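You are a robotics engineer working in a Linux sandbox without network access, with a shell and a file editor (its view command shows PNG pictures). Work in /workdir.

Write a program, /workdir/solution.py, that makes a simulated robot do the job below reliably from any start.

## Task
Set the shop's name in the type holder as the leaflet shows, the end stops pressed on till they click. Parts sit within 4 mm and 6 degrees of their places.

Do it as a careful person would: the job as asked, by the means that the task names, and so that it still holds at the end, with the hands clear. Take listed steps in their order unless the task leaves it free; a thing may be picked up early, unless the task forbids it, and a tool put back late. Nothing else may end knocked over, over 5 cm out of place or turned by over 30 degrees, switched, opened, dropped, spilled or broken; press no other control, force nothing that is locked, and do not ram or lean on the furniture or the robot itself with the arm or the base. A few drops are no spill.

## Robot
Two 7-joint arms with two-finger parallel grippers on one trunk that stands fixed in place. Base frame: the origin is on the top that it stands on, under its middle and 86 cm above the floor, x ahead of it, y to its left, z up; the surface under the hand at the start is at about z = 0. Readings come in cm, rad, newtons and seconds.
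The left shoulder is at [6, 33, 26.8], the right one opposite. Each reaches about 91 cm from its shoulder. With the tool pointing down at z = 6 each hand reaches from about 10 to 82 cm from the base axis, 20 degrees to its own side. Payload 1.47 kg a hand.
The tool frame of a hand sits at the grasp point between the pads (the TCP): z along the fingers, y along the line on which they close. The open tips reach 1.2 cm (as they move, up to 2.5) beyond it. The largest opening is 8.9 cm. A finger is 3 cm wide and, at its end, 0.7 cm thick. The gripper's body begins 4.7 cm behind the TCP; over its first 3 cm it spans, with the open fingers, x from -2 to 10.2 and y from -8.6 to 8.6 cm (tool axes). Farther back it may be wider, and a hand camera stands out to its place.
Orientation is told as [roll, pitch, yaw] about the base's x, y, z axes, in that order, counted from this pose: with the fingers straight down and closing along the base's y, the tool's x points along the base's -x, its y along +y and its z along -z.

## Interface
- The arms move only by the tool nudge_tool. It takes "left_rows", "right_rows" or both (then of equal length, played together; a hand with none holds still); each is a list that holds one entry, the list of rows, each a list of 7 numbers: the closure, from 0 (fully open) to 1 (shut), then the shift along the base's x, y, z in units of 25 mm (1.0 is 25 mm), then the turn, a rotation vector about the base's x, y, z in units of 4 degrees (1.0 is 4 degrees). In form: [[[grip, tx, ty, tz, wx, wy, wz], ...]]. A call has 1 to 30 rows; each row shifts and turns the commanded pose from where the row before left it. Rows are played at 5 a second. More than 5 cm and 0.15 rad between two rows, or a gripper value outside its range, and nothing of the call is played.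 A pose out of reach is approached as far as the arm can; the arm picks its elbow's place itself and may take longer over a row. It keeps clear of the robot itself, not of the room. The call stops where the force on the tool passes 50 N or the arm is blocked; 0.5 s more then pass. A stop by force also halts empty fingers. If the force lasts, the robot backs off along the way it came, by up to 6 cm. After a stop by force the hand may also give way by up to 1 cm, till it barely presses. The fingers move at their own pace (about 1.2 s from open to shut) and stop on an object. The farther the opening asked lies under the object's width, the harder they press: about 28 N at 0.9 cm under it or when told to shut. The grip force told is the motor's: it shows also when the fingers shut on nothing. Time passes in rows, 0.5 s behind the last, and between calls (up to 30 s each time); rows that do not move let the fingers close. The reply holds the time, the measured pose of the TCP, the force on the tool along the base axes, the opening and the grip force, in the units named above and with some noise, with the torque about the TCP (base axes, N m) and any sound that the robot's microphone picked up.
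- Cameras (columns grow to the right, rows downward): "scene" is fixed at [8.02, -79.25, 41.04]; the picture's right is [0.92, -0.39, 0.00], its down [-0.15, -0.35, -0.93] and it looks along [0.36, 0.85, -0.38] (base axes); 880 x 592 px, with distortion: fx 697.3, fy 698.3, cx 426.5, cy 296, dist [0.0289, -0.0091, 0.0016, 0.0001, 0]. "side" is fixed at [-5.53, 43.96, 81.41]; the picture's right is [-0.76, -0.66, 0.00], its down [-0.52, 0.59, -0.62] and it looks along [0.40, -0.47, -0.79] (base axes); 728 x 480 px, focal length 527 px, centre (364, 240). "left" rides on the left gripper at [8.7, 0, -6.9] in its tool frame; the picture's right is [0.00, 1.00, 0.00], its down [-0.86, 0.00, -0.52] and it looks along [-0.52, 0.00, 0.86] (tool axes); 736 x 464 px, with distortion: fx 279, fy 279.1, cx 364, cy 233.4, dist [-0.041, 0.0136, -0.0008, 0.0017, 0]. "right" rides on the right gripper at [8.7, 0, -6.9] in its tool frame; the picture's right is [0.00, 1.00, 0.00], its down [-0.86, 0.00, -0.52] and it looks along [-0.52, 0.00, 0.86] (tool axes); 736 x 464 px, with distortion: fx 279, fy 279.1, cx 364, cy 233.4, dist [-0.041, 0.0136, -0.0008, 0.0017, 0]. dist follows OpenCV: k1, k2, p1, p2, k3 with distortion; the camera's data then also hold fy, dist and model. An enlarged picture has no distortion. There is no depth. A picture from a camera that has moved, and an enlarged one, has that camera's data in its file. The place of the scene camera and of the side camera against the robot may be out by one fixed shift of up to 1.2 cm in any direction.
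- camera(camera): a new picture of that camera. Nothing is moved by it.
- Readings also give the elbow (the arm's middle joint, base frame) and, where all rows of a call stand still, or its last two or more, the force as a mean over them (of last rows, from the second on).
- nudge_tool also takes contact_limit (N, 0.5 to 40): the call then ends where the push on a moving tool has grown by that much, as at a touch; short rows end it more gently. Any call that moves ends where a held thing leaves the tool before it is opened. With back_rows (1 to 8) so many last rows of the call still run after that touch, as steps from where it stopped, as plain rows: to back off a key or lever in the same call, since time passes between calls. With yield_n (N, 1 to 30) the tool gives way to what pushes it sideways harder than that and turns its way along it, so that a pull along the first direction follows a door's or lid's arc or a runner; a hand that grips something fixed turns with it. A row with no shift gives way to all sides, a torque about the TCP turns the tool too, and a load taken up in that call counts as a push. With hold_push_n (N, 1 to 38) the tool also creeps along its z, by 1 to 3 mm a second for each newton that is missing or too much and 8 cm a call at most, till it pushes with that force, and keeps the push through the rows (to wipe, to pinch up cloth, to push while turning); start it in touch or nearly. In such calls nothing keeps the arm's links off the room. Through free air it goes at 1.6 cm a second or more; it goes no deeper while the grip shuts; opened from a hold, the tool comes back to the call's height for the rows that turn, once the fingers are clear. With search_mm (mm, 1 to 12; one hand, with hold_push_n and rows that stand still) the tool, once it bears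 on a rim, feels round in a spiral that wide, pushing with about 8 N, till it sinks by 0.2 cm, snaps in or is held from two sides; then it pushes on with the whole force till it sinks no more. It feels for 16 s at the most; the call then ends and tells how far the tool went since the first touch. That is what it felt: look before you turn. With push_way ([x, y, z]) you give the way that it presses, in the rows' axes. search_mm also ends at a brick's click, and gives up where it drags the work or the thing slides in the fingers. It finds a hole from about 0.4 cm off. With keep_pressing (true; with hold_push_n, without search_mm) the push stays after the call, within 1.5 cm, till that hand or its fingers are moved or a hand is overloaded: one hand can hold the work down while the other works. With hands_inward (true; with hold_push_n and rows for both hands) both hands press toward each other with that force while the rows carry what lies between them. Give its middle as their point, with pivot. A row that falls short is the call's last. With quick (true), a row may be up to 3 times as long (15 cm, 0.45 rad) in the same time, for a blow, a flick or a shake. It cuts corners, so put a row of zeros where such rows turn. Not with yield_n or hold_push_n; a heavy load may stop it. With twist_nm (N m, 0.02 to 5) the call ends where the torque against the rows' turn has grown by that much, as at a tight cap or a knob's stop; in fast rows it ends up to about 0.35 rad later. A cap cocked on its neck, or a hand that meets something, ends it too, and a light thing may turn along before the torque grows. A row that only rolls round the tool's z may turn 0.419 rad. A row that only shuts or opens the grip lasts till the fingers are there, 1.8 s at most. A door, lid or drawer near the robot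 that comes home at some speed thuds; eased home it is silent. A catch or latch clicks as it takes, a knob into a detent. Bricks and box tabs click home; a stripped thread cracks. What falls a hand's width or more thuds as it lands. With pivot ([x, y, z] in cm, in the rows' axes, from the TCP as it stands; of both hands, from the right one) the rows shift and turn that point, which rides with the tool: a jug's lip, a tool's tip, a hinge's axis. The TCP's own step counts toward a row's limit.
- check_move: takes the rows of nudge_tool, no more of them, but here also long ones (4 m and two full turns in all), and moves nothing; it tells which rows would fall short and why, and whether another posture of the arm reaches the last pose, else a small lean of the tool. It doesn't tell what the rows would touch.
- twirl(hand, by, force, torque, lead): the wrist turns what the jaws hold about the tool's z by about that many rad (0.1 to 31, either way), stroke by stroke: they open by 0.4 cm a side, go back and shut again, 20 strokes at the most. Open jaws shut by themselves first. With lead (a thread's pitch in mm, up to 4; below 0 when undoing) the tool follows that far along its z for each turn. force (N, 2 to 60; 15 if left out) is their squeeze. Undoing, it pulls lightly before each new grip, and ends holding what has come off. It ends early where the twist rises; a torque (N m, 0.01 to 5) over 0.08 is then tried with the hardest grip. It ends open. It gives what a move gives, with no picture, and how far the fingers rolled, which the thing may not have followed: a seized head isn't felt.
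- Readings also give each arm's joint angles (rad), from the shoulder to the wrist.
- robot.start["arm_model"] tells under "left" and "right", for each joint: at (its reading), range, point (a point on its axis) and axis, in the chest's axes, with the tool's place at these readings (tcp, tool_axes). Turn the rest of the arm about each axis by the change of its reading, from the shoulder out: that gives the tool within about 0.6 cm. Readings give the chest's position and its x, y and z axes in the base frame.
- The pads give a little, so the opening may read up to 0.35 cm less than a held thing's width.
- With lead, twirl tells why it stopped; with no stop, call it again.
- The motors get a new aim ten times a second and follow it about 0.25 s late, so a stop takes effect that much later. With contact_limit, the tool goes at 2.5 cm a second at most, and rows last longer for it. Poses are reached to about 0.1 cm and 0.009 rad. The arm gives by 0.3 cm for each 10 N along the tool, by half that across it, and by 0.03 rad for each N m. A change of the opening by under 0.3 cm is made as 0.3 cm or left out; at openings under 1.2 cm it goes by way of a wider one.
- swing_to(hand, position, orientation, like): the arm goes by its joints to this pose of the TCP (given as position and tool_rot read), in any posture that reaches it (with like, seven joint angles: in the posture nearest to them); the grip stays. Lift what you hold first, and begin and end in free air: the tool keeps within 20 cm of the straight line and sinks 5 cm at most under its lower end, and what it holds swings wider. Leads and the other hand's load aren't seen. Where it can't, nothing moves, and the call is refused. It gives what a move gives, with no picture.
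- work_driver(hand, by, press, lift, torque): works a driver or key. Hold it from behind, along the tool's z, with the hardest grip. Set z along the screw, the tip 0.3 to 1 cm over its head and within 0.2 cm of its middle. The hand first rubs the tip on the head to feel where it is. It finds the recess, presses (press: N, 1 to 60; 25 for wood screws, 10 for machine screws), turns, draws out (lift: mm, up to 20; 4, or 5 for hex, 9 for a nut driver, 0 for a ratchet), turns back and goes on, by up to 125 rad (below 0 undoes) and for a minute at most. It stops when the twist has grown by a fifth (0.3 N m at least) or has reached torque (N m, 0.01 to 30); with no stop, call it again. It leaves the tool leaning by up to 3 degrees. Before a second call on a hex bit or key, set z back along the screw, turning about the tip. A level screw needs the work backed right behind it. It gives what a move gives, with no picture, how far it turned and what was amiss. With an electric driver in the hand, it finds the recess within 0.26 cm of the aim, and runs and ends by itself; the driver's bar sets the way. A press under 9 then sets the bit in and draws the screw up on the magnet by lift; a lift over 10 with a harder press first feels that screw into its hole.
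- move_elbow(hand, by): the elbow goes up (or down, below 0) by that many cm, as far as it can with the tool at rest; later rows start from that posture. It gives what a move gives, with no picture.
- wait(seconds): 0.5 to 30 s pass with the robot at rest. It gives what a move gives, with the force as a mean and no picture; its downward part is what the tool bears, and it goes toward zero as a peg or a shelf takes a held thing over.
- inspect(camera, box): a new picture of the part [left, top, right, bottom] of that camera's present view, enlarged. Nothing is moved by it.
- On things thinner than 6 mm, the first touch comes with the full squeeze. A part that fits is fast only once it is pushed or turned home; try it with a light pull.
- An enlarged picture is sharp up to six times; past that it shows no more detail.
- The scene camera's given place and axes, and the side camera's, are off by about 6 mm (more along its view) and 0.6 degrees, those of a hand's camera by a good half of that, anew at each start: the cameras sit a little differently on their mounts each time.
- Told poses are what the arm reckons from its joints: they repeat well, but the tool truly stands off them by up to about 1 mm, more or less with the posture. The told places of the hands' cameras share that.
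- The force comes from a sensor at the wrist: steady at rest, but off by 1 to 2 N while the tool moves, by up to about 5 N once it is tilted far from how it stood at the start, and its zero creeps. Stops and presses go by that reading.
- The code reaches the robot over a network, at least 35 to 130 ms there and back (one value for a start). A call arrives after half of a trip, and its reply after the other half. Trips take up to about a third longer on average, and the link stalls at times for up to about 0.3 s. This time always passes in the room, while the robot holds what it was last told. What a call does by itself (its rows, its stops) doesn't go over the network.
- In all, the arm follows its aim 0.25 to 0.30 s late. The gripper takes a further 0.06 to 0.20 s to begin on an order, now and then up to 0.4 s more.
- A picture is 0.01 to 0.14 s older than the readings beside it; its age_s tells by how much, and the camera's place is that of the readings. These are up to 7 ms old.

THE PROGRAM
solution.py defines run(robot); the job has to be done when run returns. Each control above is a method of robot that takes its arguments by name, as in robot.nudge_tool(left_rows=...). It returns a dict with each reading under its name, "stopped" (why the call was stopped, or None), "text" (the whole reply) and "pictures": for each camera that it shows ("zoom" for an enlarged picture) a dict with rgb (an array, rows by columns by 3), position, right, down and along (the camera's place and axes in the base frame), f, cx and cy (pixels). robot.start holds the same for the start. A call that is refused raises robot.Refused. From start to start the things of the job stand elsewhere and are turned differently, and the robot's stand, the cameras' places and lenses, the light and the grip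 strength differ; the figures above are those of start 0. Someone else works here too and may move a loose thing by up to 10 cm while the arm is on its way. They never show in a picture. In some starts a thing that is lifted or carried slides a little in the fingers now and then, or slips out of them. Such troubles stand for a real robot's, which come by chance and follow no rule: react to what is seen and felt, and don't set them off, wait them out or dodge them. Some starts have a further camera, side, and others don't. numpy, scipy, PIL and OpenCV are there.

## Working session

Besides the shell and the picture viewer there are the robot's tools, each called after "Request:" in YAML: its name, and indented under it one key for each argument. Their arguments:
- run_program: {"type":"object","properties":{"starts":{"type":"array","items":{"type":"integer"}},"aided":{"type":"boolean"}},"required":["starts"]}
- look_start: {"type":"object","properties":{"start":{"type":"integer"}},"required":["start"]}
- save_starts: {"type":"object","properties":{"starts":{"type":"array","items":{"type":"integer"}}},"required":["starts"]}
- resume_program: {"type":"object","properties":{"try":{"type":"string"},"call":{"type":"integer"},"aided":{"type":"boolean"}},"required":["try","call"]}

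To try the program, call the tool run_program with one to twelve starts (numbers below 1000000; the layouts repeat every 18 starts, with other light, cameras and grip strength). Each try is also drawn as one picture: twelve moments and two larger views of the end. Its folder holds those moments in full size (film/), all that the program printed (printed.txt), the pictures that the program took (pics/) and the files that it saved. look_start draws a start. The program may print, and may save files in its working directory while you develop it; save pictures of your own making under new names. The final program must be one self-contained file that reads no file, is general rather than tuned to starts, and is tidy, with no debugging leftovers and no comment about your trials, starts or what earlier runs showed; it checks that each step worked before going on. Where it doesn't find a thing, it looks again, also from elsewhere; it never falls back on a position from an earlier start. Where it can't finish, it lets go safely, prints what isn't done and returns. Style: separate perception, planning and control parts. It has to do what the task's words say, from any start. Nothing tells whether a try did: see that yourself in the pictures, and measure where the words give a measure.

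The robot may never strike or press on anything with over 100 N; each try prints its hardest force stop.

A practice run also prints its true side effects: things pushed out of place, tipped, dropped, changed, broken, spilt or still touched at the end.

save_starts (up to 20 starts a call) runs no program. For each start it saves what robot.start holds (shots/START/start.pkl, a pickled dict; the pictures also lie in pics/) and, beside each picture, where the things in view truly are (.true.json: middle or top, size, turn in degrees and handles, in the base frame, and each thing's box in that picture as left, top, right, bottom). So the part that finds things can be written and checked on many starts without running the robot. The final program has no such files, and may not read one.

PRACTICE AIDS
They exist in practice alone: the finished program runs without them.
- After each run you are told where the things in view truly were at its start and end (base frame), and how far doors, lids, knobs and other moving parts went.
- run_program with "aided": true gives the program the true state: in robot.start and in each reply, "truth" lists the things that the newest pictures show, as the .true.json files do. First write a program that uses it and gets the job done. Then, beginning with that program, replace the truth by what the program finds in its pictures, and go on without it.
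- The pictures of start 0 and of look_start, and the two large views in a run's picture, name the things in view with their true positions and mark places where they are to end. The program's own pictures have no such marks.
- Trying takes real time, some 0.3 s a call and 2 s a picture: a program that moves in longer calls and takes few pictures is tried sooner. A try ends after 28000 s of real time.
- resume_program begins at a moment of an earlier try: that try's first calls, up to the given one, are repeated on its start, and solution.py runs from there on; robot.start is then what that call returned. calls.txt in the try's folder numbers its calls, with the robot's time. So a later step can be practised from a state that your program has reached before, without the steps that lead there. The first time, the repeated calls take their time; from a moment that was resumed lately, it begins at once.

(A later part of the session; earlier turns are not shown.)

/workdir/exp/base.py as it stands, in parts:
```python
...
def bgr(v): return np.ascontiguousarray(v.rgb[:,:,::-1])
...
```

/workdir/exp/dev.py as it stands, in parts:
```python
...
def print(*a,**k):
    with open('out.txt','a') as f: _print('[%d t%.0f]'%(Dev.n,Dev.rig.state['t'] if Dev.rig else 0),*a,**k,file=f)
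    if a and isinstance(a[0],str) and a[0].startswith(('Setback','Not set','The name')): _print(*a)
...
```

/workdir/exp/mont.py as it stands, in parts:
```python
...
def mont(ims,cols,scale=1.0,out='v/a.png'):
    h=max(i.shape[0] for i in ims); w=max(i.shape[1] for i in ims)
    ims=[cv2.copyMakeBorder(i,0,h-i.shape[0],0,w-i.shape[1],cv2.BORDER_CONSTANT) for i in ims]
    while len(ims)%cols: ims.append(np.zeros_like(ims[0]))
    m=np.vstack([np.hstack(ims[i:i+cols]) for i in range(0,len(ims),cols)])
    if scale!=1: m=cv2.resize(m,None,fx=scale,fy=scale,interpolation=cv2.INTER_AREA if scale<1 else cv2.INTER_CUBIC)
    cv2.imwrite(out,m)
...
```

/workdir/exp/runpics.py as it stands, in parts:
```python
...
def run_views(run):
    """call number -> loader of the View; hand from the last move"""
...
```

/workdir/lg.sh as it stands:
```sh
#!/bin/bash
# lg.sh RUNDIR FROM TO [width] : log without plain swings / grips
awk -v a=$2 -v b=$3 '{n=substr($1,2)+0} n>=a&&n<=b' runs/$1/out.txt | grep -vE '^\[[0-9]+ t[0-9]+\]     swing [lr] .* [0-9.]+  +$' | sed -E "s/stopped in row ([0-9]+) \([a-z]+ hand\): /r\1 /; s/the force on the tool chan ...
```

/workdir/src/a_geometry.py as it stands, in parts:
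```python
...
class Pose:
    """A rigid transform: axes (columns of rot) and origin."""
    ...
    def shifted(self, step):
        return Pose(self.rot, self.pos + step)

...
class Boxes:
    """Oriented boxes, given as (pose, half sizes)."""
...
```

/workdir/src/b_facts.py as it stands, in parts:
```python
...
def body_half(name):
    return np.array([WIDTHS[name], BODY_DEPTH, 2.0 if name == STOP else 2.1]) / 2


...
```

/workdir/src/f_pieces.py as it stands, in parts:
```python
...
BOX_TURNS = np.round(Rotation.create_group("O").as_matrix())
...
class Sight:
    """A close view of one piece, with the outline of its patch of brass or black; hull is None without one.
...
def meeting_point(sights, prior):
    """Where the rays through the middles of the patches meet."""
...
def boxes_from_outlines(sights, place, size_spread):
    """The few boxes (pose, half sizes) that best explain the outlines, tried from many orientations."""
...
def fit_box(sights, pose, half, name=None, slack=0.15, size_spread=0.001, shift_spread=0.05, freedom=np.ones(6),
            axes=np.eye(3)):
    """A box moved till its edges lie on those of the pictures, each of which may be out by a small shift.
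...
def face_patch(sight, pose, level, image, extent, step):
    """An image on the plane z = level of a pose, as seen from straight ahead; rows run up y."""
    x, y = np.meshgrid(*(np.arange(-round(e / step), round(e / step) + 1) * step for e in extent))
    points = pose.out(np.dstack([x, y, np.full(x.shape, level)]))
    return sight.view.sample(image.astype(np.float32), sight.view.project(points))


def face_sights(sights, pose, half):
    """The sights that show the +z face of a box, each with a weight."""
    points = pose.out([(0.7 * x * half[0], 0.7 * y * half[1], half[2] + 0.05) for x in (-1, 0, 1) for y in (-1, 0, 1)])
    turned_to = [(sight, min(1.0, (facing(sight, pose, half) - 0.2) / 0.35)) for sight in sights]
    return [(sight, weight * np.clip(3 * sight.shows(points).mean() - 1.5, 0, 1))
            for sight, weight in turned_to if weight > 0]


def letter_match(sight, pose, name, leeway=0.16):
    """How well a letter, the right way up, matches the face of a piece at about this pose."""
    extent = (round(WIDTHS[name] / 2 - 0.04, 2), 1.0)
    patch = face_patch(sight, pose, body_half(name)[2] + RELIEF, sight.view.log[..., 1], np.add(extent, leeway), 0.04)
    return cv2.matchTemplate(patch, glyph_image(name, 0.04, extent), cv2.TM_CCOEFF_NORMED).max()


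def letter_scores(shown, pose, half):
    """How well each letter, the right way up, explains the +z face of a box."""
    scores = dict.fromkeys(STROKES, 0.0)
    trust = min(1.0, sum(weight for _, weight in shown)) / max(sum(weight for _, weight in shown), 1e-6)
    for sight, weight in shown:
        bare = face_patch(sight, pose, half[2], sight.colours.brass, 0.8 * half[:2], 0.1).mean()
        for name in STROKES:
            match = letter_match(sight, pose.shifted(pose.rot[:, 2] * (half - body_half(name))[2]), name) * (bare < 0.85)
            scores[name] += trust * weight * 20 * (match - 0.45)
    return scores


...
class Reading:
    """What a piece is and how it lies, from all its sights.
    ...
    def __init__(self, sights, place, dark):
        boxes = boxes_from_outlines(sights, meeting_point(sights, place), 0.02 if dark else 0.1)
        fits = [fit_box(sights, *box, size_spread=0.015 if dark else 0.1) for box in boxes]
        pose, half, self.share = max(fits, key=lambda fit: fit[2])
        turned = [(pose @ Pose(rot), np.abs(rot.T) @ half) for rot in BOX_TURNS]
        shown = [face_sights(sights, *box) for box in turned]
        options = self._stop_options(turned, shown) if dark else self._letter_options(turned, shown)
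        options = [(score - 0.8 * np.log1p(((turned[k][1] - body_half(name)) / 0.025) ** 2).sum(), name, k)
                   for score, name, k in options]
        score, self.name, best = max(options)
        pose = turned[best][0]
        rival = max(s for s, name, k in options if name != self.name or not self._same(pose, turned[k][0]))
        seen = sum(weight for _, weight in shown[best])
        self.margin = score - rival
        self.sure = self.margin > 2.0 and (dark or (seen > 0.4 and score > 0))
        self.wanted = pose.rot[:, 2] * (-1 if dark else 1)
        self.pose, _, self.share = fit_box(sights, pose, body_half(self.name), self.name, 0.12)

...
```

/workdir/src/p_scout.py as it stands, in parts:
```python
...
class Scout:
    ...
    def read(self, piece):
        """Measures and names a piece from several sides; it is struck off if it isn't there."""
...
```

```bash
cd /workdir && ./lg.sh 021_start15 398 418 230; python3 - <<'P'
import pickle,numpy as np
R=pickle.load(open('/workdir/exp/hf_rows.pkl','rb'))
np.set_printoptions(precision=2,suppress=True,linewidth=200)
for run in sorted({r['run'] for r in R}):
    print(run[:3]+run[9:],' '.join('%s%d:%+.2f%s'%(r['hand'][0],r['k'],r['end'][0],'s'*r['s']) for r in R if r['run']==run))
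P
```

```text
[398] nudge r {cl: 6} [ 20.09 -16.04 6.67] F [-0.1 3.2 0.3] op 3.32 0.0 
[399] nudge r {cl: 4} [ 20.07 -16.07 3.63] F [-0.1 3.1 0.6] op 3.32 0.1 
[400] nudge r [ 20.07 -16.07 3.64] F [-0.2 3. 0.6] op 2.12 27.9 
[401] nudge r [ 20.06 -16.1 9.18] F [-0.3 3.2 -0.4] op 2.12 27.7 
[403] refit held L True share [0.8 0.95] moved [-0. -0.01 0.07] [-0.03 0. 0.01] [24.19 -3.98 8.81] yaw 118.5 tilt 0.2 | l e [-0.01 0.02 0.11] yaw 119.0 tilt 1
[404] holder share 0.96
[404] holder here True [0.36 0.13 0.14] -0.26
[404] drop 0.4
[405] nudge r {cl: 6} [24.83 -4.82 8.33] F [-1.2 -1. -1.5] op 2.12 28.2 
[405] piece in holder [-6.04 -0.12 2.6 ]
[406] nudge r {cl: 3} [24.85 -4.84 6.43] F [-1.5 -0.8 -1.3] op 2.12 28.3 r17 TOUCH
[406] piece in holder [-6.07 -0.13 0.7 ]
[407] nudge r {push: 5, s: 2.5} [24.62 -4.76 6.13] F [1.4 3.2 4.2] op 2.08 28.0 pop ["right joints allow a turn about the tool's z of: [3.491, -2.618]", 'heard: pop']
[407] piece in holder [-5.91 -0.04 0.4 ]
[408] nudge r [24.63 -4.78 6.14] F [2.5 2.2 2.3] op 2.12 27.5 
[409] nudge r {cl: 3} [24.61 -4.75 6.14] F [-0.6 -0.4 -0.1] op 2.12 27.9 r5 TOUCH
[409] piece in holder [-5.91 -0.04 0.4 ]
[410] nudge r {cl: 6} [24.55 -4.58 6.07] F [-0.7 -1.1 -0.4] op 2.12 27.4 r9 TOUCH
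[410] piece in holder [-5.76 -0.07 0.33]
[411] nudge r [24.55 -4.59 6.07] F [-1.3 -0.9 -0.9] op 2.72 0.1 
[412] nudge r [24.32 -4.68 11.67] F [-1.2 -0.9 -1.1] op 2.72 0.0 
[413] shows L False 0.38 | l e [ 0.02 0.14 -0.19] yaw 118.0 tilt 0
[414] nudge r [24.33 -4.68 11.65] F [-1.2 -0.9 -1. ] op 8.84 0.0 
[416] shows L False 0.31 | l e [-0.27 0.4 -0.05] yaw 118.0 tilt 0
[418] shows L False 0.34 | l e [-0.27 0.4 -0.05] yaw 118.0 tilt 0
0160 l0:-0.08s r1:+0.04s l2:-0.09 l3:+0.01 l4:-0.05 r5:+0.14 r6:+0.20s l7:-0.03 l8:-0.01 r9:+0.33 r10:-0.13
0161 r0:+0.01s l1:+0.08s r2:+0.07s l3:+0.17 r4:+0.10 l5:+0.09 r6:+0.12 l7:+0.12 l8:-0.03 l9:+0.26 l10:+0.02
0182 l0:+0.12s r1:+0.04s r2:+0.10 l3:+0.06s l4:+0.08 r5:-0.20 r6:+0.10 l7:-0.01s l8:+0.09 r9:-0.04 l10:-0.11
0183 r0:-0.09s l1:-0.07s r2:+0.01 l3:+0.12s r4:-0.31sss l4:-0.03 l5:+0.10 r6:+0.08 l7:+0.02 l8:+0.12sss l8:+0.15s r9:+0.05 l10:-0.19
0184 l0:-0.09s r1:-0.18s r2:-0.04 l3:+0.07 r4:-0.18 l5:+0.01 r6:-0.17s l7:-0.23s l8:-0.01 r9:-0.04 l10:-0.08
0185 l0:-0.17s l1:-0.15s r2:-0.08 l3:-0.14 r4:-0.07 l5:-0.09s r6:-0.06 l7:+0.03 l8:-0.11 r9:-0.22s l10:-0.28
0186 l0:+0.05s l1:+0.00s l2:-0.14 l3:-0.12 l4:-0.07 r5:-0.01 r6:-0.08 l7:-0.09 l8:+0.09 r9:+0.00 r10:-0.21
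0187 l0:+0.35s r1:+0.08s l2:+0.21 l3:+0.28 r4:+0.16 r5:+0.15 r6:+0.13 l7:+0.33 l8:-0.42s r8:+0.13 r9:+0.21 r10:-0.06
02110 l0:-0.05s r1:-0.04s l2:+0.01 l3:-0.06 r4:-0.07 l5:+0.00s r6:+0.01 l7:-0.07 l8:+0.00s r9:-0.04
02111 l0:-0.02s l1:-0.02s r2:-0.06 l3:-0.03 l4:-0.02 r5:+0.10s r6:-0.04s l7:+0.02 l8:+0.06 l9:+0.10 l10:-0.06
02112 l0:-0.14s r1:-0.01s l2:-0.17 r3:+0.04 r4:-0.02 l5:-0.07s r6:-0.09 r7:-0.09 l8:-0.14 r9:+0.05 r10:-0.18
02113 l0:+0.01s r1:-0.27s r2:+0.06 l3:-0.09 r4:-0.05 l5:-0.16 r6:+0.11 l7:-0.14 l8:-0.01 r9:+0.09 l10:-0.09
02114 l0:-0.01s r1:-0.01s r2:+0.14 l3:+0.10 r4:-0.06 l5:+0.02 r6:-0.04 l7:+0.13 l8:+0.19 r9:+0.13 r9:+0.15 l10:-0.06
02115 r0:-0.09s l1:+0.05s r2:-0.05 l3:+0.02 l4:-0.04 r5:-0.06 r6:-0.07 l7:-0.08 l8:+0.06 r9:-0.43s r9:-0.21 l10:+0.10s
02116 r0:+0.01s r1:-0.03s l2:+0.10 l3:+0.12 r4:-0.05s l5:+0.19 r6:+0.08 l7:+0.19 l8:+0.11 r9:+0.00 r10:-0.20
02117 r0:-0.10s l1:-0.12s r2:-0.07 l3:+0.06 r4:-0.04 l5:-0.10 r6:-0.07 l7:-0.05 l8:+0.01 r9:-0.03 l10:-0.16
0218 r0:+0.08s l1:+0.06s r2:+0.01s l3:-0.15s l4:+0.08 r5:-0.01s r6:-0.10s l7:+0.14 l8:+0.21 r9:+0.01s l10:-0.12
0219 l0:-0.07s r1:+0.04s l2:-0.02 l3:-0.01 r4:-0.06 l5:-0.05 r6:+0.02 l7:-0.02 l8:-0.06 r9:+0.03 r10:-0.17
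```

```bash
cd /workdir && grep -n "Setback" runs/021_start9/out.txt runs/021_start16/out.txt runs/021_start12/out.txt runs/021_start13/out.txt runs/021_start17/out.txt runs/021_start14/out.txt runs/021_start11/out.txt| cut -c1-140
```

```text
runs/021_start9/out.txt:252:[249 t486] Setback: the R slipped out.
runs/021_start9/out.txt:345:[344 t678] Setback: the fingers didn't get round the R.
runs/021_start9/out.txt:367:[365 t725] Setback: the fingers didn't get round the R.
runs/021_start9/out.txt:392:[389 t783] Setback: the fingers didn't get round the R.
runs/021_start9/out.txt:410:[406 t826] Setback: the fingers didn't get round the R.
runs/021_start9/out.txt:489:[476 t963] Setback: the A slipped out on the way.
runs/021_start9/out.txt:658:[633 t1275] Setback: the L sits askew in the fingers.
runs/021_start16/out.txt:114:[134 t246] Setback: the end stop slipped out.
runs/021_start16/out.txt:194:[213 t412] Setback: the end stop slipped out on the way.
runs/021_start16/out.txt:568:[537 t1050] Setback: the diamond sits askew in the fingers.
runs/021_start12/out.txt:114:[135 t251] Setback: the fingers didn't get round the end stop.
runs/021_start17/out.txt:196:[201 t386] Setback: the diamond slipped out on the way.
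runs/021_start17/out.txt:425:[401 t786] Setback: the V slipped out.
runs/021_start17/out.txt:551:[525 t1018] Setback: the L slipped out on the way.
runs/021_start17/out.txt:660:[634 t1227] Setback: the diamond slipped out.
runs/021_start17/out.txt:711:[690 t1336] Setback: the diamond slipped out.
runs/021_start14/out.txt:460:[422 t823] Setback: the L doesn't show in its place.
runs/021_start14/out.txt:522:[501 t978] Setback: no way was found to take the L.
runs/021_start11/out.txt:174:[187 t363] Setback: the type holder isn't where it was seen.
runs/021_start11/out.txt:224:[243 t483] Setback: the end stop slipped out.
runs/021_start11/out.txt:339:[346 t710] Setback: the R slipped out on the way.
runs/021_start11/out.txt:418:[425 t870] Setback: the type holder isn't where it was seen.
runs/021_start11/out.txt:459:[470 t962] Setback: the R slipped out.
runs/021_start11/out.txt:721:[731 t1480] Setback: the type holder isn't where it was seen.
```

```bash
cd /workdir && ./lg.sh 021_start9 328 435 190 | grep -v "reading [0-9]"; ./lg.sh 021_start9 624 634 200;  ./lg.sh 021_start16 528 538 200; ./lg.sh 021_start12 120 136 190
```

```text
[328] nudge l {cl: 4} [35.68 24.15 4.76] F [0.2 1. 0.1] op 3.28 0.1 
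[329] nudge l [35.69 24.16 4.77] F [0.2 0.9 0.4] op 2.32 27.5 
[330] nudge l [35.69 24.16 4.77] F [0.2 1.1 0.2] op 3.36 0.1 
[331] nudge l [35.49 24.56 10.21] F [ 0.1 1. -0.2] op 3.36 0.0 
[332] nudge l [35.52 24.58 10.2 ] F [ 0.2 1.1 -0.2] op 8.84 0.0 
[344] READ True R False [34.96 23.61 2.31] yaw -157.7 tilt 168.7 | r e [ 0.07 0.01 -0.08] yaw -157.0 tilt 94
[344] Setback: the fingers didn't get round the R.
[344] MOVE R left [34.96 23.61 2.31] up [-0.18 -0.07 -0.98] -> stage [46. 30. 1.2] ax1 op3.3 cost 2.7 tilt 5/65 cpu 46
[345] nudge l [30.46 21.97 13.55] F [0.2 0.9 0.1] op 3.28 0.0 
[347] refit R True share [1.] moved [0.05 0.02 0.01] [-0.07 -0.03 -0.02] [35.01 23.63 2.33] yaw -157.7 tilt 168.7 | r e [ 0.13 0.03 -0.07] yaw -157.0 tilt 94
[348] nudge l {cl: 6} [35.41 24.22 8.03] F [0.1 0.8 0.2] op 3.28 0.0 
[349] nudge l {cl: 4} [35.54 24.11 4.98] F [0. 0.6 0.4] op 3.28 0.1 
[350] nudge l [35.54 24.12 4.98] F [0.1 1. 0.7] op 2.32 27.4 
[351] nudge l [35.54 24.12 4.98] F [0.2 0.7 0.3] op 3.36 0.3 
[352] nudge l [35.36 24.57 10.44] F [0.1 0.9 0.1] op 3.36 0.0 
[353] nudge l [35.37 24.56 10.42] F [0. 0.8 0.3] op 8.87 0.0 
[365] READ True R False [34.93 23.62 2.33] yaw -157.8 tilt 168.8 | r e [ 0.04 -0.08 -0.06] yaw -157.0 tilt 94
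[365] Setback: the fingers didn't get round the R.
[365] MOVE R right [34.93 23.62 2.33] up [-0.18 -0.07 -0.98] -> stage [ 46. -12. 1.2] ax1 op3.3 cost 4.8 tilt 6/58 cpu 52
[366] nudge r [ 32.96 -51.99 24.03] F [-0.1 0. -0.8] op 3.31 0.2 
[370] refit R True share [1.] moved [-0.05 0.04 0.01] [-0.2 0.33 0.04] [34.87 23.66 2.34] yaw -157.7 tilt 169.2 | r e [-0.01 -0.04 -0.06] yaw -157.0 tilt 94
[371] nudge r {cl: 6} [36.12 24.52 7.87] F [-0.1 0. -0.5] op 3.31 0.0 
[372] nudge r {cl: 4} [36.22 24.34 4.91] F [ 0. 0. -0.2] op 3.31 0.0 
[373] nudge r [36.24 24.37 4.94] F [0.2 0. 1.6] op 2.32 27.9 
[374] nudge r [36.24 24.39 4.85] F [ 0. -0.1 -0.6] op 3.36 0.1 
[375] nudge r [36.06 24.77 10.33] F [ 0. -0.7 -0.6] op 3.36 0.1 
[389] READ True R False [34.93 23.53 2.29] yaw -158.7 tilt 168.6 | r e [ 0.05 -0.07 -0.11] yaw -159.0 tilt 94
[389] Setback: the fingers didn't get round the R.
[389] MOVE R right [34.93 23.53 2.29] up [-0.18 -0.08 -0.98] -> stage [20. 2. 1.21] ax1 op3.3 cost 5.0 tilt 5/65 cpu 59
[393] refit R True share [1.] moved [-0.09 0.01 0.02] [ 0.1 -0.06 0.09] [34.84 23.54 2.31] yaw -158.6 tilt 168.6 | r e [-0.04 -0.06 -0.09] yaw -159.0 tilt 94
[394] nudge r {cl: 6} [35.02 24.07 8.17] F [-0.1 0.3 -0.5] op 3.36 0.1 
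[395] nudge r {cl: 4} [35.12 23.91 5.06] F [-0.5 0.5 -0.5] op 3.36 0.1 
[396] nudge r [35.15 23.89 5.11] F [-0.5 -0.1 -0.5] op 0.0 22.6 
[397] nudge r [35.15 23.89 5.11] F [-0.3 0. -0.4] op 3.28 0.1 
[398] nudge r [34.96 24.34 10.55] F [ 0. -0.1 -0.9] op 3.28 0.0 
[406] READ True R True [32.03 22.64 2.06] yaw -164.1 tilt 90.0 | r e [-0. 0.03 -0.04] yaw -163.0 tilt 90
[406] Setback: the fingers didn't get round the R.
[406] MOVE R left [32.03 22.64 2.06] up [0. 1. 0.] -> stage [46. 42. 1.32] ax0 op2.9 cost 1.9 tilt 8/65 cpu 60
[407] nudge l [31.23 18.01 13.28] F [-0.1 1.5 -0.1] op 2.87 0.1 
[409] refit R True share [0.99] moved [-0.02 0.02 0. ] [-0.21 0.03 0.23] [32.01 22.66 2.06] yaw -163.9 tilt 90.2 | r e [-0.02 0.06 -0.04] yaw -163.0 tilt 90
[410] nudge l {cl: 6} [31.81 23.59 7.44] F [-0.1 1. 0.2] op 2.87 0.0 
[411] nudge l {cl: 4} [31.8 23.64 4.43] F [-0.1 0.9 0.2] op 2.87 0.1 
[412] nudge l [31.78 23.64 4.42] F [-0.1 1. 0.2] op 1.71 27.6 
[413] nudge l [31.72 23.6 9.96] F [-0.1 1.2 -0.6] op 1.71 27.5 
[417] refit held R True share [0.99 1. ] moved [ 0. -0. -0.03] [-0.01 0.01 -0.02] [46.06 41.96 6.68] yaw -179.9 tilt 17.2 | r e [-0.04 -0.01 -0.03] yaw 180.0 tilt 17
[418] nudge l {cl: 6} [46.08 39.98 4.5 ] F [ 0.2 0.9 -1.3] op 1.71 27.8 
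[419] nudge l {cl: 3} [46.05 40.02 3.04] F [ 0.3 0.7 -0.1] op 1.71 27.9 r15 TOUCH
[420] nudge l [46.05 40.02 3.04] F [ 0.3 0.8 -0.6] op 3.31 0.0 
[421] nudge l [45.98 40. 8.52] F [ 0.2 0.7 -0.7] op 3.31 0.0 
[422] nudge l [45.98 40. 8.6 ] F [ 0.2 0.8 -0.8] op 8.87 0.3 
[429] READ True R True [46.05 41.73 1.05] yaw -180.0 tilt 0.0 | r e [ 0.05 0.03 -0.05] yaw -180.0 tilt 0
[429] MOVE R left [46.05 41.73 1.05] up [ 0. -0. 1.] -> slot [32.12 6.24 3.25] ax1 op3.3 cost 1.1 tilt 0/0 cpu 63
[430] nudge l [48.45 37.64 12.22] F [-0.3 1.2 0.2] op 3.28 0.0 
[432] refit R True share [0.97] moved [-0.03 -0.02 0. ] [ 0.02 -0.41 0.5 ] [46.03 41.71 1.05] yaw -179.5 tilt 0.4 | r e [ 0.03 0.01 -0.05] yaw -180.0 tilt 0
[433] nudge l {cl: 6} [46.9 41.74 6.4 ] F [-0.3 1.1 0. ] op 3.28 0.1 
[434] nudge l {cl: 4} [46.9 41.76 3.5 ] F [-0.2 1. 0.2] op 3.28 0.0 
[435] nudge l [46.9 41.77 3.49] F [-0.3 1.1 0.1] op 2.09 28.1 
[624] nudge r [ 32.99 -52.02 23.98] F [-0.2 0.4 -0.1] op 3.31 0.0 
[627] refit L True share [0.99] moved [0.07 0.04 0.01] [-0.03 0.48 -1.03] [ 30.49 -13.14 2.31] yaw -156.4 tilt 17.9 | l e [-0.04 0.05 0.11] yaw -156.0 tilt 18
[628] nudge r {cl: 6} [ 30.92 -13. 8. ] F [-0.2 0. -0.6] op 3.31 0.1 
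[629] nudge r {cl: 4} [ 30.91 -13.01 5.01] F [-0.2 0.2 0.1] op 3.31 0.0 
[630] nudge r [ 30.91 -13.01 5.02] F [-0.1 0.3 -0.1] op 2.12 27.7 
[631] nudge r [ 30.92 -13.08 10.57] F [-0.6 0.3 -1.3] op 2.12 27.7 
[633] refit held L False share [0.53 0.48] moved [ 0. -0. 0.07] [ 0.03 -4.17 -0.01] [36.37 0.62 8.93] yaw 126.9 tilt 4.3 | l e [-0.02 0.02 0.13] yaw 127.0 tilt 1
[633] Setback: the L sits askew in the fingers.
[528] reading 3 diamond share 0.97 margin 6.3 True [ 46.02 -30.43 1.22] yaw -90.2 tilt 0.8 | diamond e [ 0.02 -0.13 0.12] yaw -90.0 tilt 0
[528] READ True diamond True [ 46.02 -30.43 1.05] yaw -90.2 tilt 0.0 | diamond e [ 0.02 -0.13 -0.05] yaw -90.0 tilt 0
[528] MOVE diamond right [ 46.02 -30.43 1.05] up [ 0. -0. 1.] -> slot [35.42 -7.74 3.25] ax1 op3.3 cost 6.2 tilt 30/30 cpu 62
[529] nudge r [ 42.4 -27.29 12.31] F [0. 0.1 0.4] op 3.27 0.1 
[531] refit diamond True share [1.] moved [-0.02 0.02 0.05] [-0.74 0.1 -0.25] [ 46. -30.41 1.1 ] yaw -90.5 tilt 0.7 | diamond e [ 0. -0.11 0. ] yaw -90.0 tilt 0
[532] nudge r {cl: 6} [ 46.03 -30.7 7.2 ] F [ 0.2 -0.2 0.6] op 3.27 0.1 
[533] nudge r {cl: 4} [ 46.01 -30.68 4.15] F [ 0.1 -0.2 0.7] op 3.27 0.2 
[534] nudge r [ 46.03 -30.7 4.16] F [ 0.4 -0.3 0.9] op 2.13 27.8 
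[535] nudge r [ 45.98 -30.68 9.72] F [ 0.2 -0.1 -0.4] op 2.13 28.0 
[537] refit held diamond False share [0.67 0.84] moved [-0.01 -0.02 -0.03] [ 0.01 4.19 -0. ] [35.5 -7.85 8.74] yaw -79.9 tilt 4.4 | diamond e [ 0. -0.14 0.04] yaw -80.0 tilt 1
[537] Setback: the diamond sits askew in the fingers.
[122] reading 4 end stop share 0.99 margin 17.9 True [33.67 26.32 1.16] yaw 110.9 tilt 0.4 | end stop err [ 0.07 -0.08 0.16] yaw -69.0 tilt 0
[122] READ True end stop True [33.67 26.32 1. ] yaw 110.9 tilt 0.0 | end stop err [ 0.07 -0.08 -0. ] yaw -69.0 tilt 0
[122] SURVEYED ['V', 'O', 'R', 'N', 'E', 'T', 'A', 'L', 'diamond', 'R', 'diamond', 'end stop', 'end stop'] 2 838
[122] MOVE end stop left [33.67 26.32 1. ] up [ 0. -0. 1.] -> slot [ 32.02 -14.09 3.2 ] ax1 op3.3 cost 0.4 tilt 0/0 cpu 11
[123] nudge l [33.74 32.52 11.59] F [0.2 0.2 0. ] op 3.35 0.1 
[125] refit end stop True share [0.99] moved [0.03 0.01 0.01] [ 0.85 0.4 -0.05] [33.7 26.32 1.01] yaw 110.8 tilt 0.9 | end stop err [ 0.1 -0.08 0.01] yaw -69.0 tilt 0
[126] nudge l {cl: 6} [33.72 26.29 6.52] F [ 0.7 -0.3 0. ] op 3.35 0.1 
[127] nudge l {cl: 4} [33.69 26.26 3.46] F [ 0.5 -0.3 0. ] op 3.35 0.0 
[128] nudge l [33.68 26.26 3.45] F [ 0.7 -0.4 0.1] op 0.0 22.6 
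[129] nudge l [33.68 26.26 3.45] F [ 0.5 -0.2 -0.1] op 3.27 0.0 
[130] nudge l [33.7 26.24 9.05] F [ 0.9 -0.4 0. ] op 3.27 0.1 
[131] nudge l [33.7 26.24 9.02] F [ 0.5 -0.3 -0.3] op 8.88 0.0 
[135] READ False end stop True [33.7 26.32 1.01] yaw 110.8 tilt 0.9 | end stop err [-6.3 -0.28 0.01] yaw -62.0 tilt 0
[135] Setback: the fingers didn't get round the end stop.
[135] SURVEY {}
```

```bash
cd /workdir && cat > exp/t_v9.py <<'P'
exec(open('/workdir/exp/runpics.py').read())
get,L,err=run_views('021_start9')
ns=[int(l.split()[0]) for l in open('runs/021_start9/calls.txt') if l.split()[-1]=='inspect' and 333<int(l.split()[0])<=344]
ims=[cv2.resize(bgr(get(n))[:,136:600],None,fx=.75,fy=.75) for n in ns]
ims+=[cv2.resize(cv2.imread(f),None,fx=.75,fy=.75) for f in('runs/021_start9/fit_0633.jpg','runs/021_start16/fit_0537.jpg')]
mont(ims,4); print(ns)
P
python3 exp/t_v9.py; grep -h "reading" runs/021_start9/out.txt | awk '{n=substr($1,2)+0} n>=333&&n<=344' | cut -c1-150; grep -h "refit held" runs/01[68]*/out.txt runs/021*/out.txt | sed -E 's/.*share \[([^]]*)\].*/\1/' | awk '{m=$1; if($2-0.25>m)m=$2; print m}' | sort -n | head -12 | tr '\n' ' '
```

```text
[334, 336, 338, 340, 342, 344]
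[338 t665]   reading 3 R share 0.98 margin 0.0 False [34.94 23.57  2.36] yaw -157.7 tilt 169.3 | truth letter r type err [ 0.06 -0.03 -0.04] yaw -157.
[340 t670]   reading 4 R share 0.98 margin 0.0 False [34.96 23.57  2.37] yaw -157.8 tilt 168.8 | truth letter r type err [ 0.08 -0.03 -0.03] yaw -157.
[342 t673]   reading 5 R share 0.92 margin 0.0 False [34.94 23.61  2.36] yaw -157.8 tilt 168.6 | truth letter r type err [ 0.06  0.01 -0.04] yaw -157.
[344 t678]   reading 6 R share 0.93 margin 0.0 False [34.96 23.61  2.31] yaw -157.7 tilt 168.7 | truth letter r type err [ 0.07  0.01 -0.08] yaw -157.
0.53 0.67 0.67 0.7 0.72 0.72 0.73 0.73 0.75 0.76 0.76 0.78 
```

View /workdir/v/a.png

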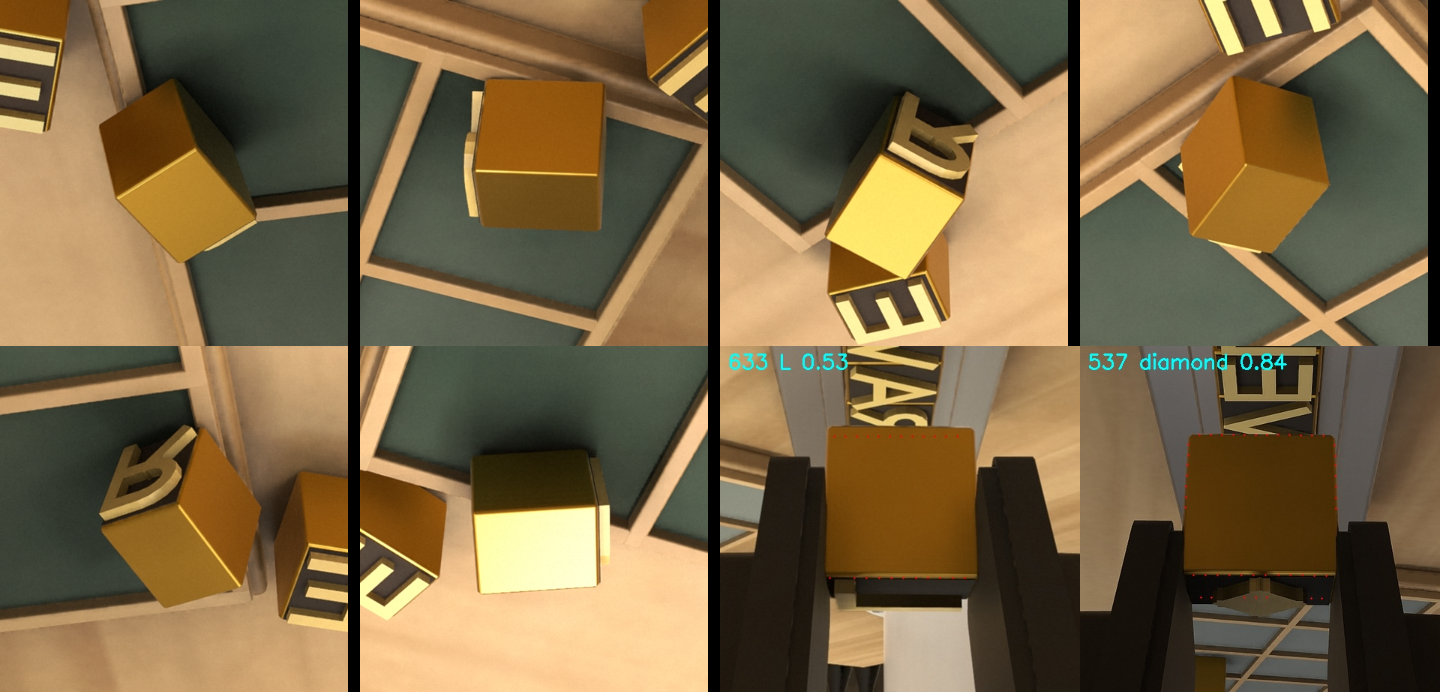

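```bash
cd /workdir && cat > exp/t_v9.py <<'P'
exec(open('/workdir/exp/runpics.py').read())
get,L,err=run_views('021_start9')
ns=[334, 336, 338, 340, 342, 344]
place=np.array([34.96,23.61,2.31]); B=Boxes([(Pose(pos=(90,0,0)),(1,1,1))])
S=[Sight(get(n),place,False,B) for n in ns]
r=Reading(S,place,False); print(r.name,r.sure,r.pose.rot[:,2],r.share)
boxes = boxes_from_outlines(S, meeting_point(S, place), 0.1)
pose,half,sh=max([fit_box(S,*b,size_spread=.1) for b in boxes],key=lambda f:f[2]); print(half,sh)
ims=[]
for rot in BOX_TURNS:
    p,h=pose@Pose(rot),np.abs(rot.T)@half
    sh=face_sights(S,p,h); sc=letter_scores(sh,p,h)
    print(p.rot[:,2].round(1),p.rot[:,1].round(1),h,max((round(v,1),k) for k,v in sc.items()),[(S.index(s),round(w,2),round(face_patch(s,p,h[2],s.colours.brass,.8*h[:2],.1).mean(),2),round(face_patch(s,p,h[2],s.colours.black,.8*h[:2],.1).mean(),2),round(float(letter_match(s,p,'R')),2)) for s,w in sh])
P
python3 exp/t_v9.py; cat exp/t_read.py
```

```text
R False [ 0.192  0.001 -0.981] 0.9516666666666667
[0.853 1.086 1.066] 0.9566666666666667
[ 0.2 -0.  -1. ] [ 0.4 -0.9  0.1] [0.853 1.086 1.066] (0.0, 'diamond') []
[ 0.2 -0.  -1. ] [-0.4  0.9 -0.1] [0.853 1.086 1.066] (0.0, 'diamond') []
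[-0.2  0.   1. ] [ 0.4 -0.9  0.1] [0.853 1.086 1.066] (np.float64(-7.9), 'R') [(0, np.float64(1.0), np.float32(1.0), np.float32(0.0), 0.19), (1, np.float64(1.0), np.float32(1.0), np.float32(0.0), -0.01), (2, np.float64(1.0), np.float32(1.0), np.float32(0.0), 0.36), (3, np.float64(1.0), np.float32(1.0), np.float32(0.0), -0.02), (4, np.float64(1.0), np.float32(1.0), np.float32(0.0), 0.03), (5, np.float64(1.0), np.float32(0.0), np.float32(0.0), 0.33)]
[-0.2  0.   1. ] [-0.4  0.9 -0.1] [0.853 1.086 1.066] (np.float64(-8.1), 'diamond') [(0, np.float64(1.0), np.float32(1.0), np.float32(0.0), 0.24), (1, np.float64(1.0), np.float32(1.0), np.float32(0.0), -0.12), (2, np.float64(1.0), np.float32(1.0), np.float32(0.0), 0.31), (3, np.float64(1.0), np.float32(1.0), np.float32(0.0), 0.23), (4, np.float64(1.0), np.float32(1.0), np.float32(0.0), 0.26), (5, np.float64(1.0), np.float32(0.0), np.float32(0.0), 0.27)]
[-0.9 -0.4 -0.2] [-0.2  0.   1. ] [1.086 1.066 0.853] (np.float64(-7.5), 'diamond') [(5, np.float64(0.83), np.float32(1.0), np.float32(0.0), 0.05)]
[ 0.4 -0.9  0.1] [-0.9 -0.4 -0.2] [1.066 0.853 1.086] (np.float64(-9.0), 'diamond') [(0, np.float64(1.0), np.float32(1.0), np.float32(0.0), -0.07), (3, np.float64(1.0), np.float32(1.0), np.float32(0.0), 0.05)]
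[ 0.4 -0.9  0.1] [0.9 0.4 0.2] [1.066 0.853 1.086] (np.float64(-9.0), 'diamond') [(0, np.float64(1.0), np.float32(1.0), np.float32(0.0), 0.06), (3, np.float64(1.0), np.float32(1.0), np.float32(0.0), 0.03)]
[0.9 0.4 0.2] [-0.2  0.   1. ] [1.086 1.066 0.853] (np.float64(-9.0), 'diamond') [(1, np.float64(1.0), np.float32(1.0), np.float32(0.0), 0.06), (3, np.float64(0.53), np.float32(0.98), np.float32(0.0), -0.02), (4, np.float64(0.73), np.float32(0.94), np.float32(0.0), 0.12)]
[-0.4  0.9 -0.1] [-0.9 -0.4 -0.2] [1.066 0.853 1.086] (np.float64(-4.8), 'T') [(2, np.float64(0.87), np.float32(0.08), np.float32(0.19), -0.08), (4, np.float64(0.76), np.float32(0.26), np.float32(0.19), 0.01)]
[0.9 0.4 0.2] [ 0.2 -0.  -1. ] [1.086 1.066 0.853] (np.float64(-9.0), 'diamond') [(1, np.float64(1.0), np.float32(1.0), np.float32(0.0), -0.11), (3, np.float64(0.53), np.float32(0.98), np.float32(0.0), 0.11), (4, np.float64(0.73), np.float32(0.94), np.float32(0.0), -0.17)]
[-0.9 -0.4 -0.2] [ 0.2 -0.  -1. ] [1.086 1.066 0.853] (np.float64(-7.5), 'diamond') [(5, np.float64(0.83), np.float32(1.0), np.float32(0.0), -0.11)]
[-0.4  0.9 -0.1] [0.9 0.4 0.2] [1.066 0.853 1.086] (np.float64(-1.1), 'T') [(2, np.float64(0.87), np.float32(0.08), np.float32(0.19), 0.26), (4, np.float64(0.76), np.float32(0.26), np.float32(0.19), 0.29)]
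[ 0.4 -0.9  0.1] [-0.2  0.   1. ] [0.853 1.066 1.086] (np.float64(-9.0), 'diamond') [(0, np.float64(1.0), np.float32(1.0), np.float32(0.0), 0.22), (3, np.float64(1.0), np.float32(1.0), np.float32(0.0), 0.19)]
[0.9 0.4 0.2] [-0.4  0.9 -0.1] [1.066 1.086 0.853] (np.float64(-9.0), 'diamond') [(1, np.float64(1.0), np.float32(1.0), np.float32(0.0), 0.14), (3, np.float64(0.53), np.float32(0.98), np.float32(0.0), 0.17), (4, np.float64(0.73), np.float32(0.94), np.float32(0.0), 0.26)]
[-0.2  0.   1. ] [-0.9 -0.4 -0.2] [1.086 0.853 1.066] (np.float64(-7.7), 'diamond') [(0, np.float64(1.0), np.float32(1.0), np.float32(0.0), 0.2), (1, np.float64(1.0), np.float32(1.0), np.float32(0.0), 0.04), (2, np.float64(1.0), np.float32(1.0), np.float32(0.0), 0.4), (3, np.float64(1.0), np.float32(1.0), np.float32(0.0), 0.27), (4, np.float64(1.0), np.float32(1.0), np.float32(0.0), 0.24), (5, np.float64(1.0), np.float32(0.0), np.float32(0.0), 0.29)]
[-0.2  0.   1. ] [0.9 0.4 0.2] [1.086 0.853 1.066] (np.float64(-7.7), 'diamond') [(0, np.float64(1.0), np.float32(1.0), np.float32(0.0), 0.23), (1, np.float64(1.0), np.float32(1.0), np.float32(0.0), -0.13), (2, np.float64(1.0), np.float32(1.0), np.float32(0.0), 0.35), (3, np.float64(1.0), np.float32(1.0), np.float32(0.0), 0.33), (4, np.float64(1.0), np.float32(1.0), np.float32(0.0), 0.3), (5, np.float64(1.0), np.float32(0.0), np.float32(0.0), 0.26)]
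[-0.9 -0.4 -0.2] [-0.4  0.9 -0.1] [1.066 1.086 0.853] (np.float64(-7.5), 'diamond') [(5, np.float64(0.83), np.float32(1.0), np.float32(0.0), -0.07)]
[-0.4  0.9 -0.1] [ 0.2 -0.  -1. ] [0.853 1.066 1.086] (np.float64(0.4), 'L') [(2, np.float64(0.87), np.float32(0.08), np.float32(0.19), 0.26), (4, np.float64(0.76), np.float32(0.26), np.float32(0.19), 0.2)]
[-0.4  0.9 -0.1] [-0.2  0.   1. ] [0.853 1.066 1.086] (np.float64(-0.5), 'R') [(2, np.float64(0.87), np.float32(0.08), np.float32(0.19), 0.44), (4, np.float64(0.76), np.float32(0.26), np.float32(0.19), 0.49)]
[ 0.4 -0.9  0.1] [ 0.2 -0.  -1. ] [0.853 1.066 1.086] (np.float64(-9.0), 'diamond') [(0, np.float64(1.0), np.float32(1.0), np.float32(0.0), 0.02), (3, np.float64(1.0), np.float32(1.0), np.float32(0.0), 0.04)]
[0.9 0.4 0.2] [ 0.4 -0.9  0.1] [1.066 1.086 0.853] (np.float64(-9.0), 'diamond') [(1, np.float64(1.0), np.float32(1.0), np.float32(0.0), 0.24), (3, np.float64(0.53), np.float32(0.98), np.float32(0.0), 0.13), (4, np.float64(0.73), np.float32(0.94), np.float32(0.0), 0.03)]
[-0.9 -0.4 -0.2] [ 0.4 -0.9  0.1] [1.066 1.086 0.853] (np.float64(-7.5), 'diamond') [(5, np.float64(0.83), np.float32(1.0), np.float32(0.0), 0.03)]
[ 0.2 -0.  -1. ] [0.9 0.4 0.2] [1.086 0.853 1.066] (0.0, 'diamond') []
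[ 0.2 -0.  -1. ] [-0.9 -0.4 -0.2] [1.086 0.853 1.066] (0.0, 'diamond') []
exec(open('exp/base.py').read())
rng=np.random.default_rng(0); R=[]; ims=[]
NV=int(sys.argv[1])
for s in (eval(sys.argv[2]) if len(sys.argv)>2 else range(12)):
    for t,V,bl in piece_sets(s):
        c=np.array(t['centre']); dark=t['name']=='end stop'; c0=c+rng.normal(0,.25,3)
        t0=time.time(); S=[Sight(v,c0,dark,bl) for v in V[:NV]]; S=[x for x in S if x.hull is not None]
        r=Reading(S,c0,dark); pose=r.pose
        name={'end stop':STOP,'diamond type':DIAMOND}.get(t['name']) or t['name'][7].upper()
        e=pose.out(EZ*(0 if dark else .1))-c; dt=np.degrees(np.arccos(pose.rot[2,2]))-t['tilt']
        m=180 if name in SAME_UPSIDE_DOWN else 360
        dy=(np.degrees(heading(pose))-t['yaw']+m/2)%m-m/2 if abs(pose.rot[2,0])<.7 else 0
        R.append((s,c[1]>0,r.share,r.margin,r.sure,*e,dt,dy,time.time()-t0))
        bad=r.name!=name or abs(dt)>3 or abs(dy)>4 or r.share<.6
        if bad and (r.sure or NV>2) or (not r.sure and NV>2):
            print(s,name,'->',r.name,'sure',r.sure,'sh %.2f mg %.1f dt %.1f dy %.1f'%(r.share,r.margin,dt,dy),e,t['tilt'])
            if bad and r.sure:
              for x in S[:3]:
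                im=bgr(x.view); im=(255*(im/255.)**.7).astype(np.uint8); cv2.polylines(im,[x.hull.astype(np.int32)],True,(255,255,0),1); ims.append(drawbox(im,x.view,pose,body_half(r.name))[62:402,198:538])
A=np.array(R,float); print('share margin sure ex ey ez dt dy time'); print(np.percentile(A[:,2:],[2,10,50,90,98],axis=0)); print('sure',A[:,4].mean())
if NV>2: print(np.array([np.r_[s,h,A[(A[:,0]==s)&(A[:,1]==h),5:8].mean(0),A[(A[:,0]==s)&(A[:,1]==h),5:8].std(0)] for s in np.unique(A[:,0]) for h in(0,1)]).reshape(-1,16).round(2))
if ims: mont(ims[:24],6,.7)
```

```bash
cd /workdir && (python3 exp/t_read.py 3 | head -24 | cut -c1-150 > /tmp/before.txt); python3 - <<'P'
import re
def sub(f,a,b):
    s=open(f).read(); assert s.count(a)==1,(f,a,s.count(a)); open(f,'w').write(s.replace(a,b))
sub('src/f_pieces.py','''            match = letter_match(sight, pose.shifted(pose.rot[:, 2] * (half - body_half(name))[2]), name) * (bare < 0.85)
            scores[name] += trust * weight * 20 * (match - 0.45)
''','''            face = pose.shifted(pose.rot[:, 2] * (half - body_half(name))[2])
            scores[name] += trust * weight * (20 * letter_match(sight, face, name) - 7 if bare < 0.85 else -9)
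''')
sub('src/f_pieces.py','(seen > 0.4 and score > 0)','(seen > 0.4 and score > 2.0)')
P
python3 exp/t_read.py 3 | head -24 | cut -c1-150 > /tmp/after.txt; grep -v "^ \?\[\[\? \?[0-9]*\.  " /tmp/before.txt | head -20; echo; grep -v "^ \?\[\[\? \?[0-9]*\.  " /tmp/after.txt | head -20; python3 exp/t_v9.py | head -1
```

```text
0 E -> E sure False sh 0.89 mg 0.3 dt 0.2 dy 0.0 [0.008 0.094 0.002] 90
0 R -> R sure False sh 0.93 mg 0.0 dt 89.2 dy 179.1 [0.15  0.071 0.014] 90
0 O -> O sure False sh 0.92 mg 1.8 dt -0.2 dy 0.0 [0.011 0.041 0.06 ] 90
0 end stop -> end stop sure True sh 0.54 mg 2.1 dt 1.2 dy 3.0 [ 0.022 -0.117  0.067] 27
1 diamond -> diamond sure False sh 0.95 mg 1.7 dt 89.4 dy -0.1 [-0.056  0.014  0.059] 90
1 R -> R sure False sh 0.98 mg 0.5 dt -0.7 dy 0.0 [0.091 0.046 0.018] 90
1 R -> R sure False sh 0.94 mg 0.9 dt 0.0 dy 0.0 [ 0.053 -0.044  0.049] 90
3 V -> V sure False sh 0.93 mg 0.0 dt 0.4 dy 0.0 [ 0.103 -0.093  0.124] 90
4 R -> R sure False sh 0.97 mg 1.9 dt -0.2 dy 0.4 [-0.002  0.076  0.25 ] 90
5 E -> E sure False sh 0.90 mg 1.3 dt 0.3 dy 0.0 [ 0.1   -0.159  0.079] 90
5 V -> V sure False sh 0.80 mg 0.0 dt -0.3 dy 0.0 [0.051 0.067 0.206] 90
6 L -> L sure False sh 0.95 mg 0.0 dt 89.3 dy 179.8 [-0.027  0.049  0.152] 90
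6 V -> V sure False sh 0.85 mg 1.6 dt -0.6 dy 0.0 [ 0.096 -0.045  0.085] 90
6 R -> R sure False sh 0.96 mg 1.3 dt -0.0 dy 0.0 [-0.029  0.038  0.163] 90
6 diamond -> diamond sure False sh 0.90 mg 1.9 dt -0.7 dy 0.0 [ 0.023 -0.057  0.247] 90
7 A -> A sure False sh 0.98 mg 1.7 dt -0.3 dy 0.3 [ 0.108 -0.151  0.147] 90
7 R -> R sure False sh 0.96 mg 0.1 dt -0.4 dy 0.0 [0.007 0.077 0.14 ] 90
8 diamond -> diamond sure False sh 0.97 mg 0.5 dt 89.9 dy -0.8 [0.061 0.01  0.121] 90
8 E -> E sure False sh 0.93 mg 0.9 dt 0.1 dy 0.0 [-0.153  0.183  0.114] 90
8 R -> R sure False sh 0.95 mg 0.5 dt 0.1 dy 0.0 [-0.072  0.011  0.086] 90

0 E -> E sure False sh 0.89 mg 0.3 dt 0.2 dy 0.0 [0.008 0.094 0.002] 90
0 R -> R sure False sh 0.93 mg 0.0 dt 89.2 dy 179.1 [0.15  0.071 0.014] 90
0 O -> O sure False sh 0.92 mg 2.3 dt -0.2 dy 0.0 [0.011 0.041 0.06 ] 90
0 end stop -> end stop sure True sh 0.54 mg 2.1 dt 1.2 dy 3.0 [ 0.022 -0.117  0.067] 27
1 diamond -> diamond sure False sh 0.95 mg 0.6 dt 89.4 dy -0.1 [-0.056  0.014  0.059] 90
1 R -> R sure False sh 0.98 mg 0.5 dt -0.7 dy 0.0 [0.091 0.046 0.018] 90
1 R -> R sure False sh 0.94 mg 0.9 dt 0.0 dy 0.0 [ 0.053 -0.044  0.049] 90
3 V -> V sure False sh 0.93 mg 0.0 dt 0.4 dy 0.0 [ 0.103 -0.093  0.124] 90
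5 E -> E sure False sh 0.90 mg 1.3 dt 0.3 dy 0.0 [ 0.1   -0.159  0.079] 90
5 V -> V sure False sh 0.80 mg 0.0 dt -0.3 dy 0.0 [0.051 0.067 0.206] 90
6 L -> L sure False sh 0.97 mg 1.0 dt -0.5 dy -0.2 [0.061 0.023 0.244] 90
6 V -> V sure False sh 0.85 mg 1.6 dt -0.6 dy 0.0 [ 0.096 -0.045  0.085] 90
6 R -> R sure False sh 0.96 mg 1.3 dt -0.0 dy 0.0 [-0.029  0.038  0.163] 90
6 diamond -> diamond sure False sh 0.90 mg 1.0 dt -0.7 dy 0.0 [ 0.023 -0.057  0.247] 90
7 R -> R sure False sh 0.96 mg 2.1 dt -0.4 dy 0.0 [0.007 0.077 0.14 ] 90
8 diamond -> diamond sure False sh 0.97 mg 0.5 dt 89.9 dy -0.8 [0.061 0.01  0.121] 90
8 E -> E sure False sh 0.93 mg 1.7 dt 0.1 dy 0.0 [-0.153  0.183  0.114] 90
8 R -> R sure False sh 0.95 mg 0.3 dt 0.1 dy 0.0 [-0.072  0.011  0.086] 90
9 diamond -> diamond sure False sh 0.95 mg 3.2 dt -0.2 dy 0.0 [-0.021  0.092  0.18 ] 90
10 diamond -> diamond sure False sh 0.97 mg 1.0 dt -0.8 dy -0.5 [-0.048 -0.052  0.179] 90
R False [-0.365  0.928 -0.075] 0.972463768115942
```

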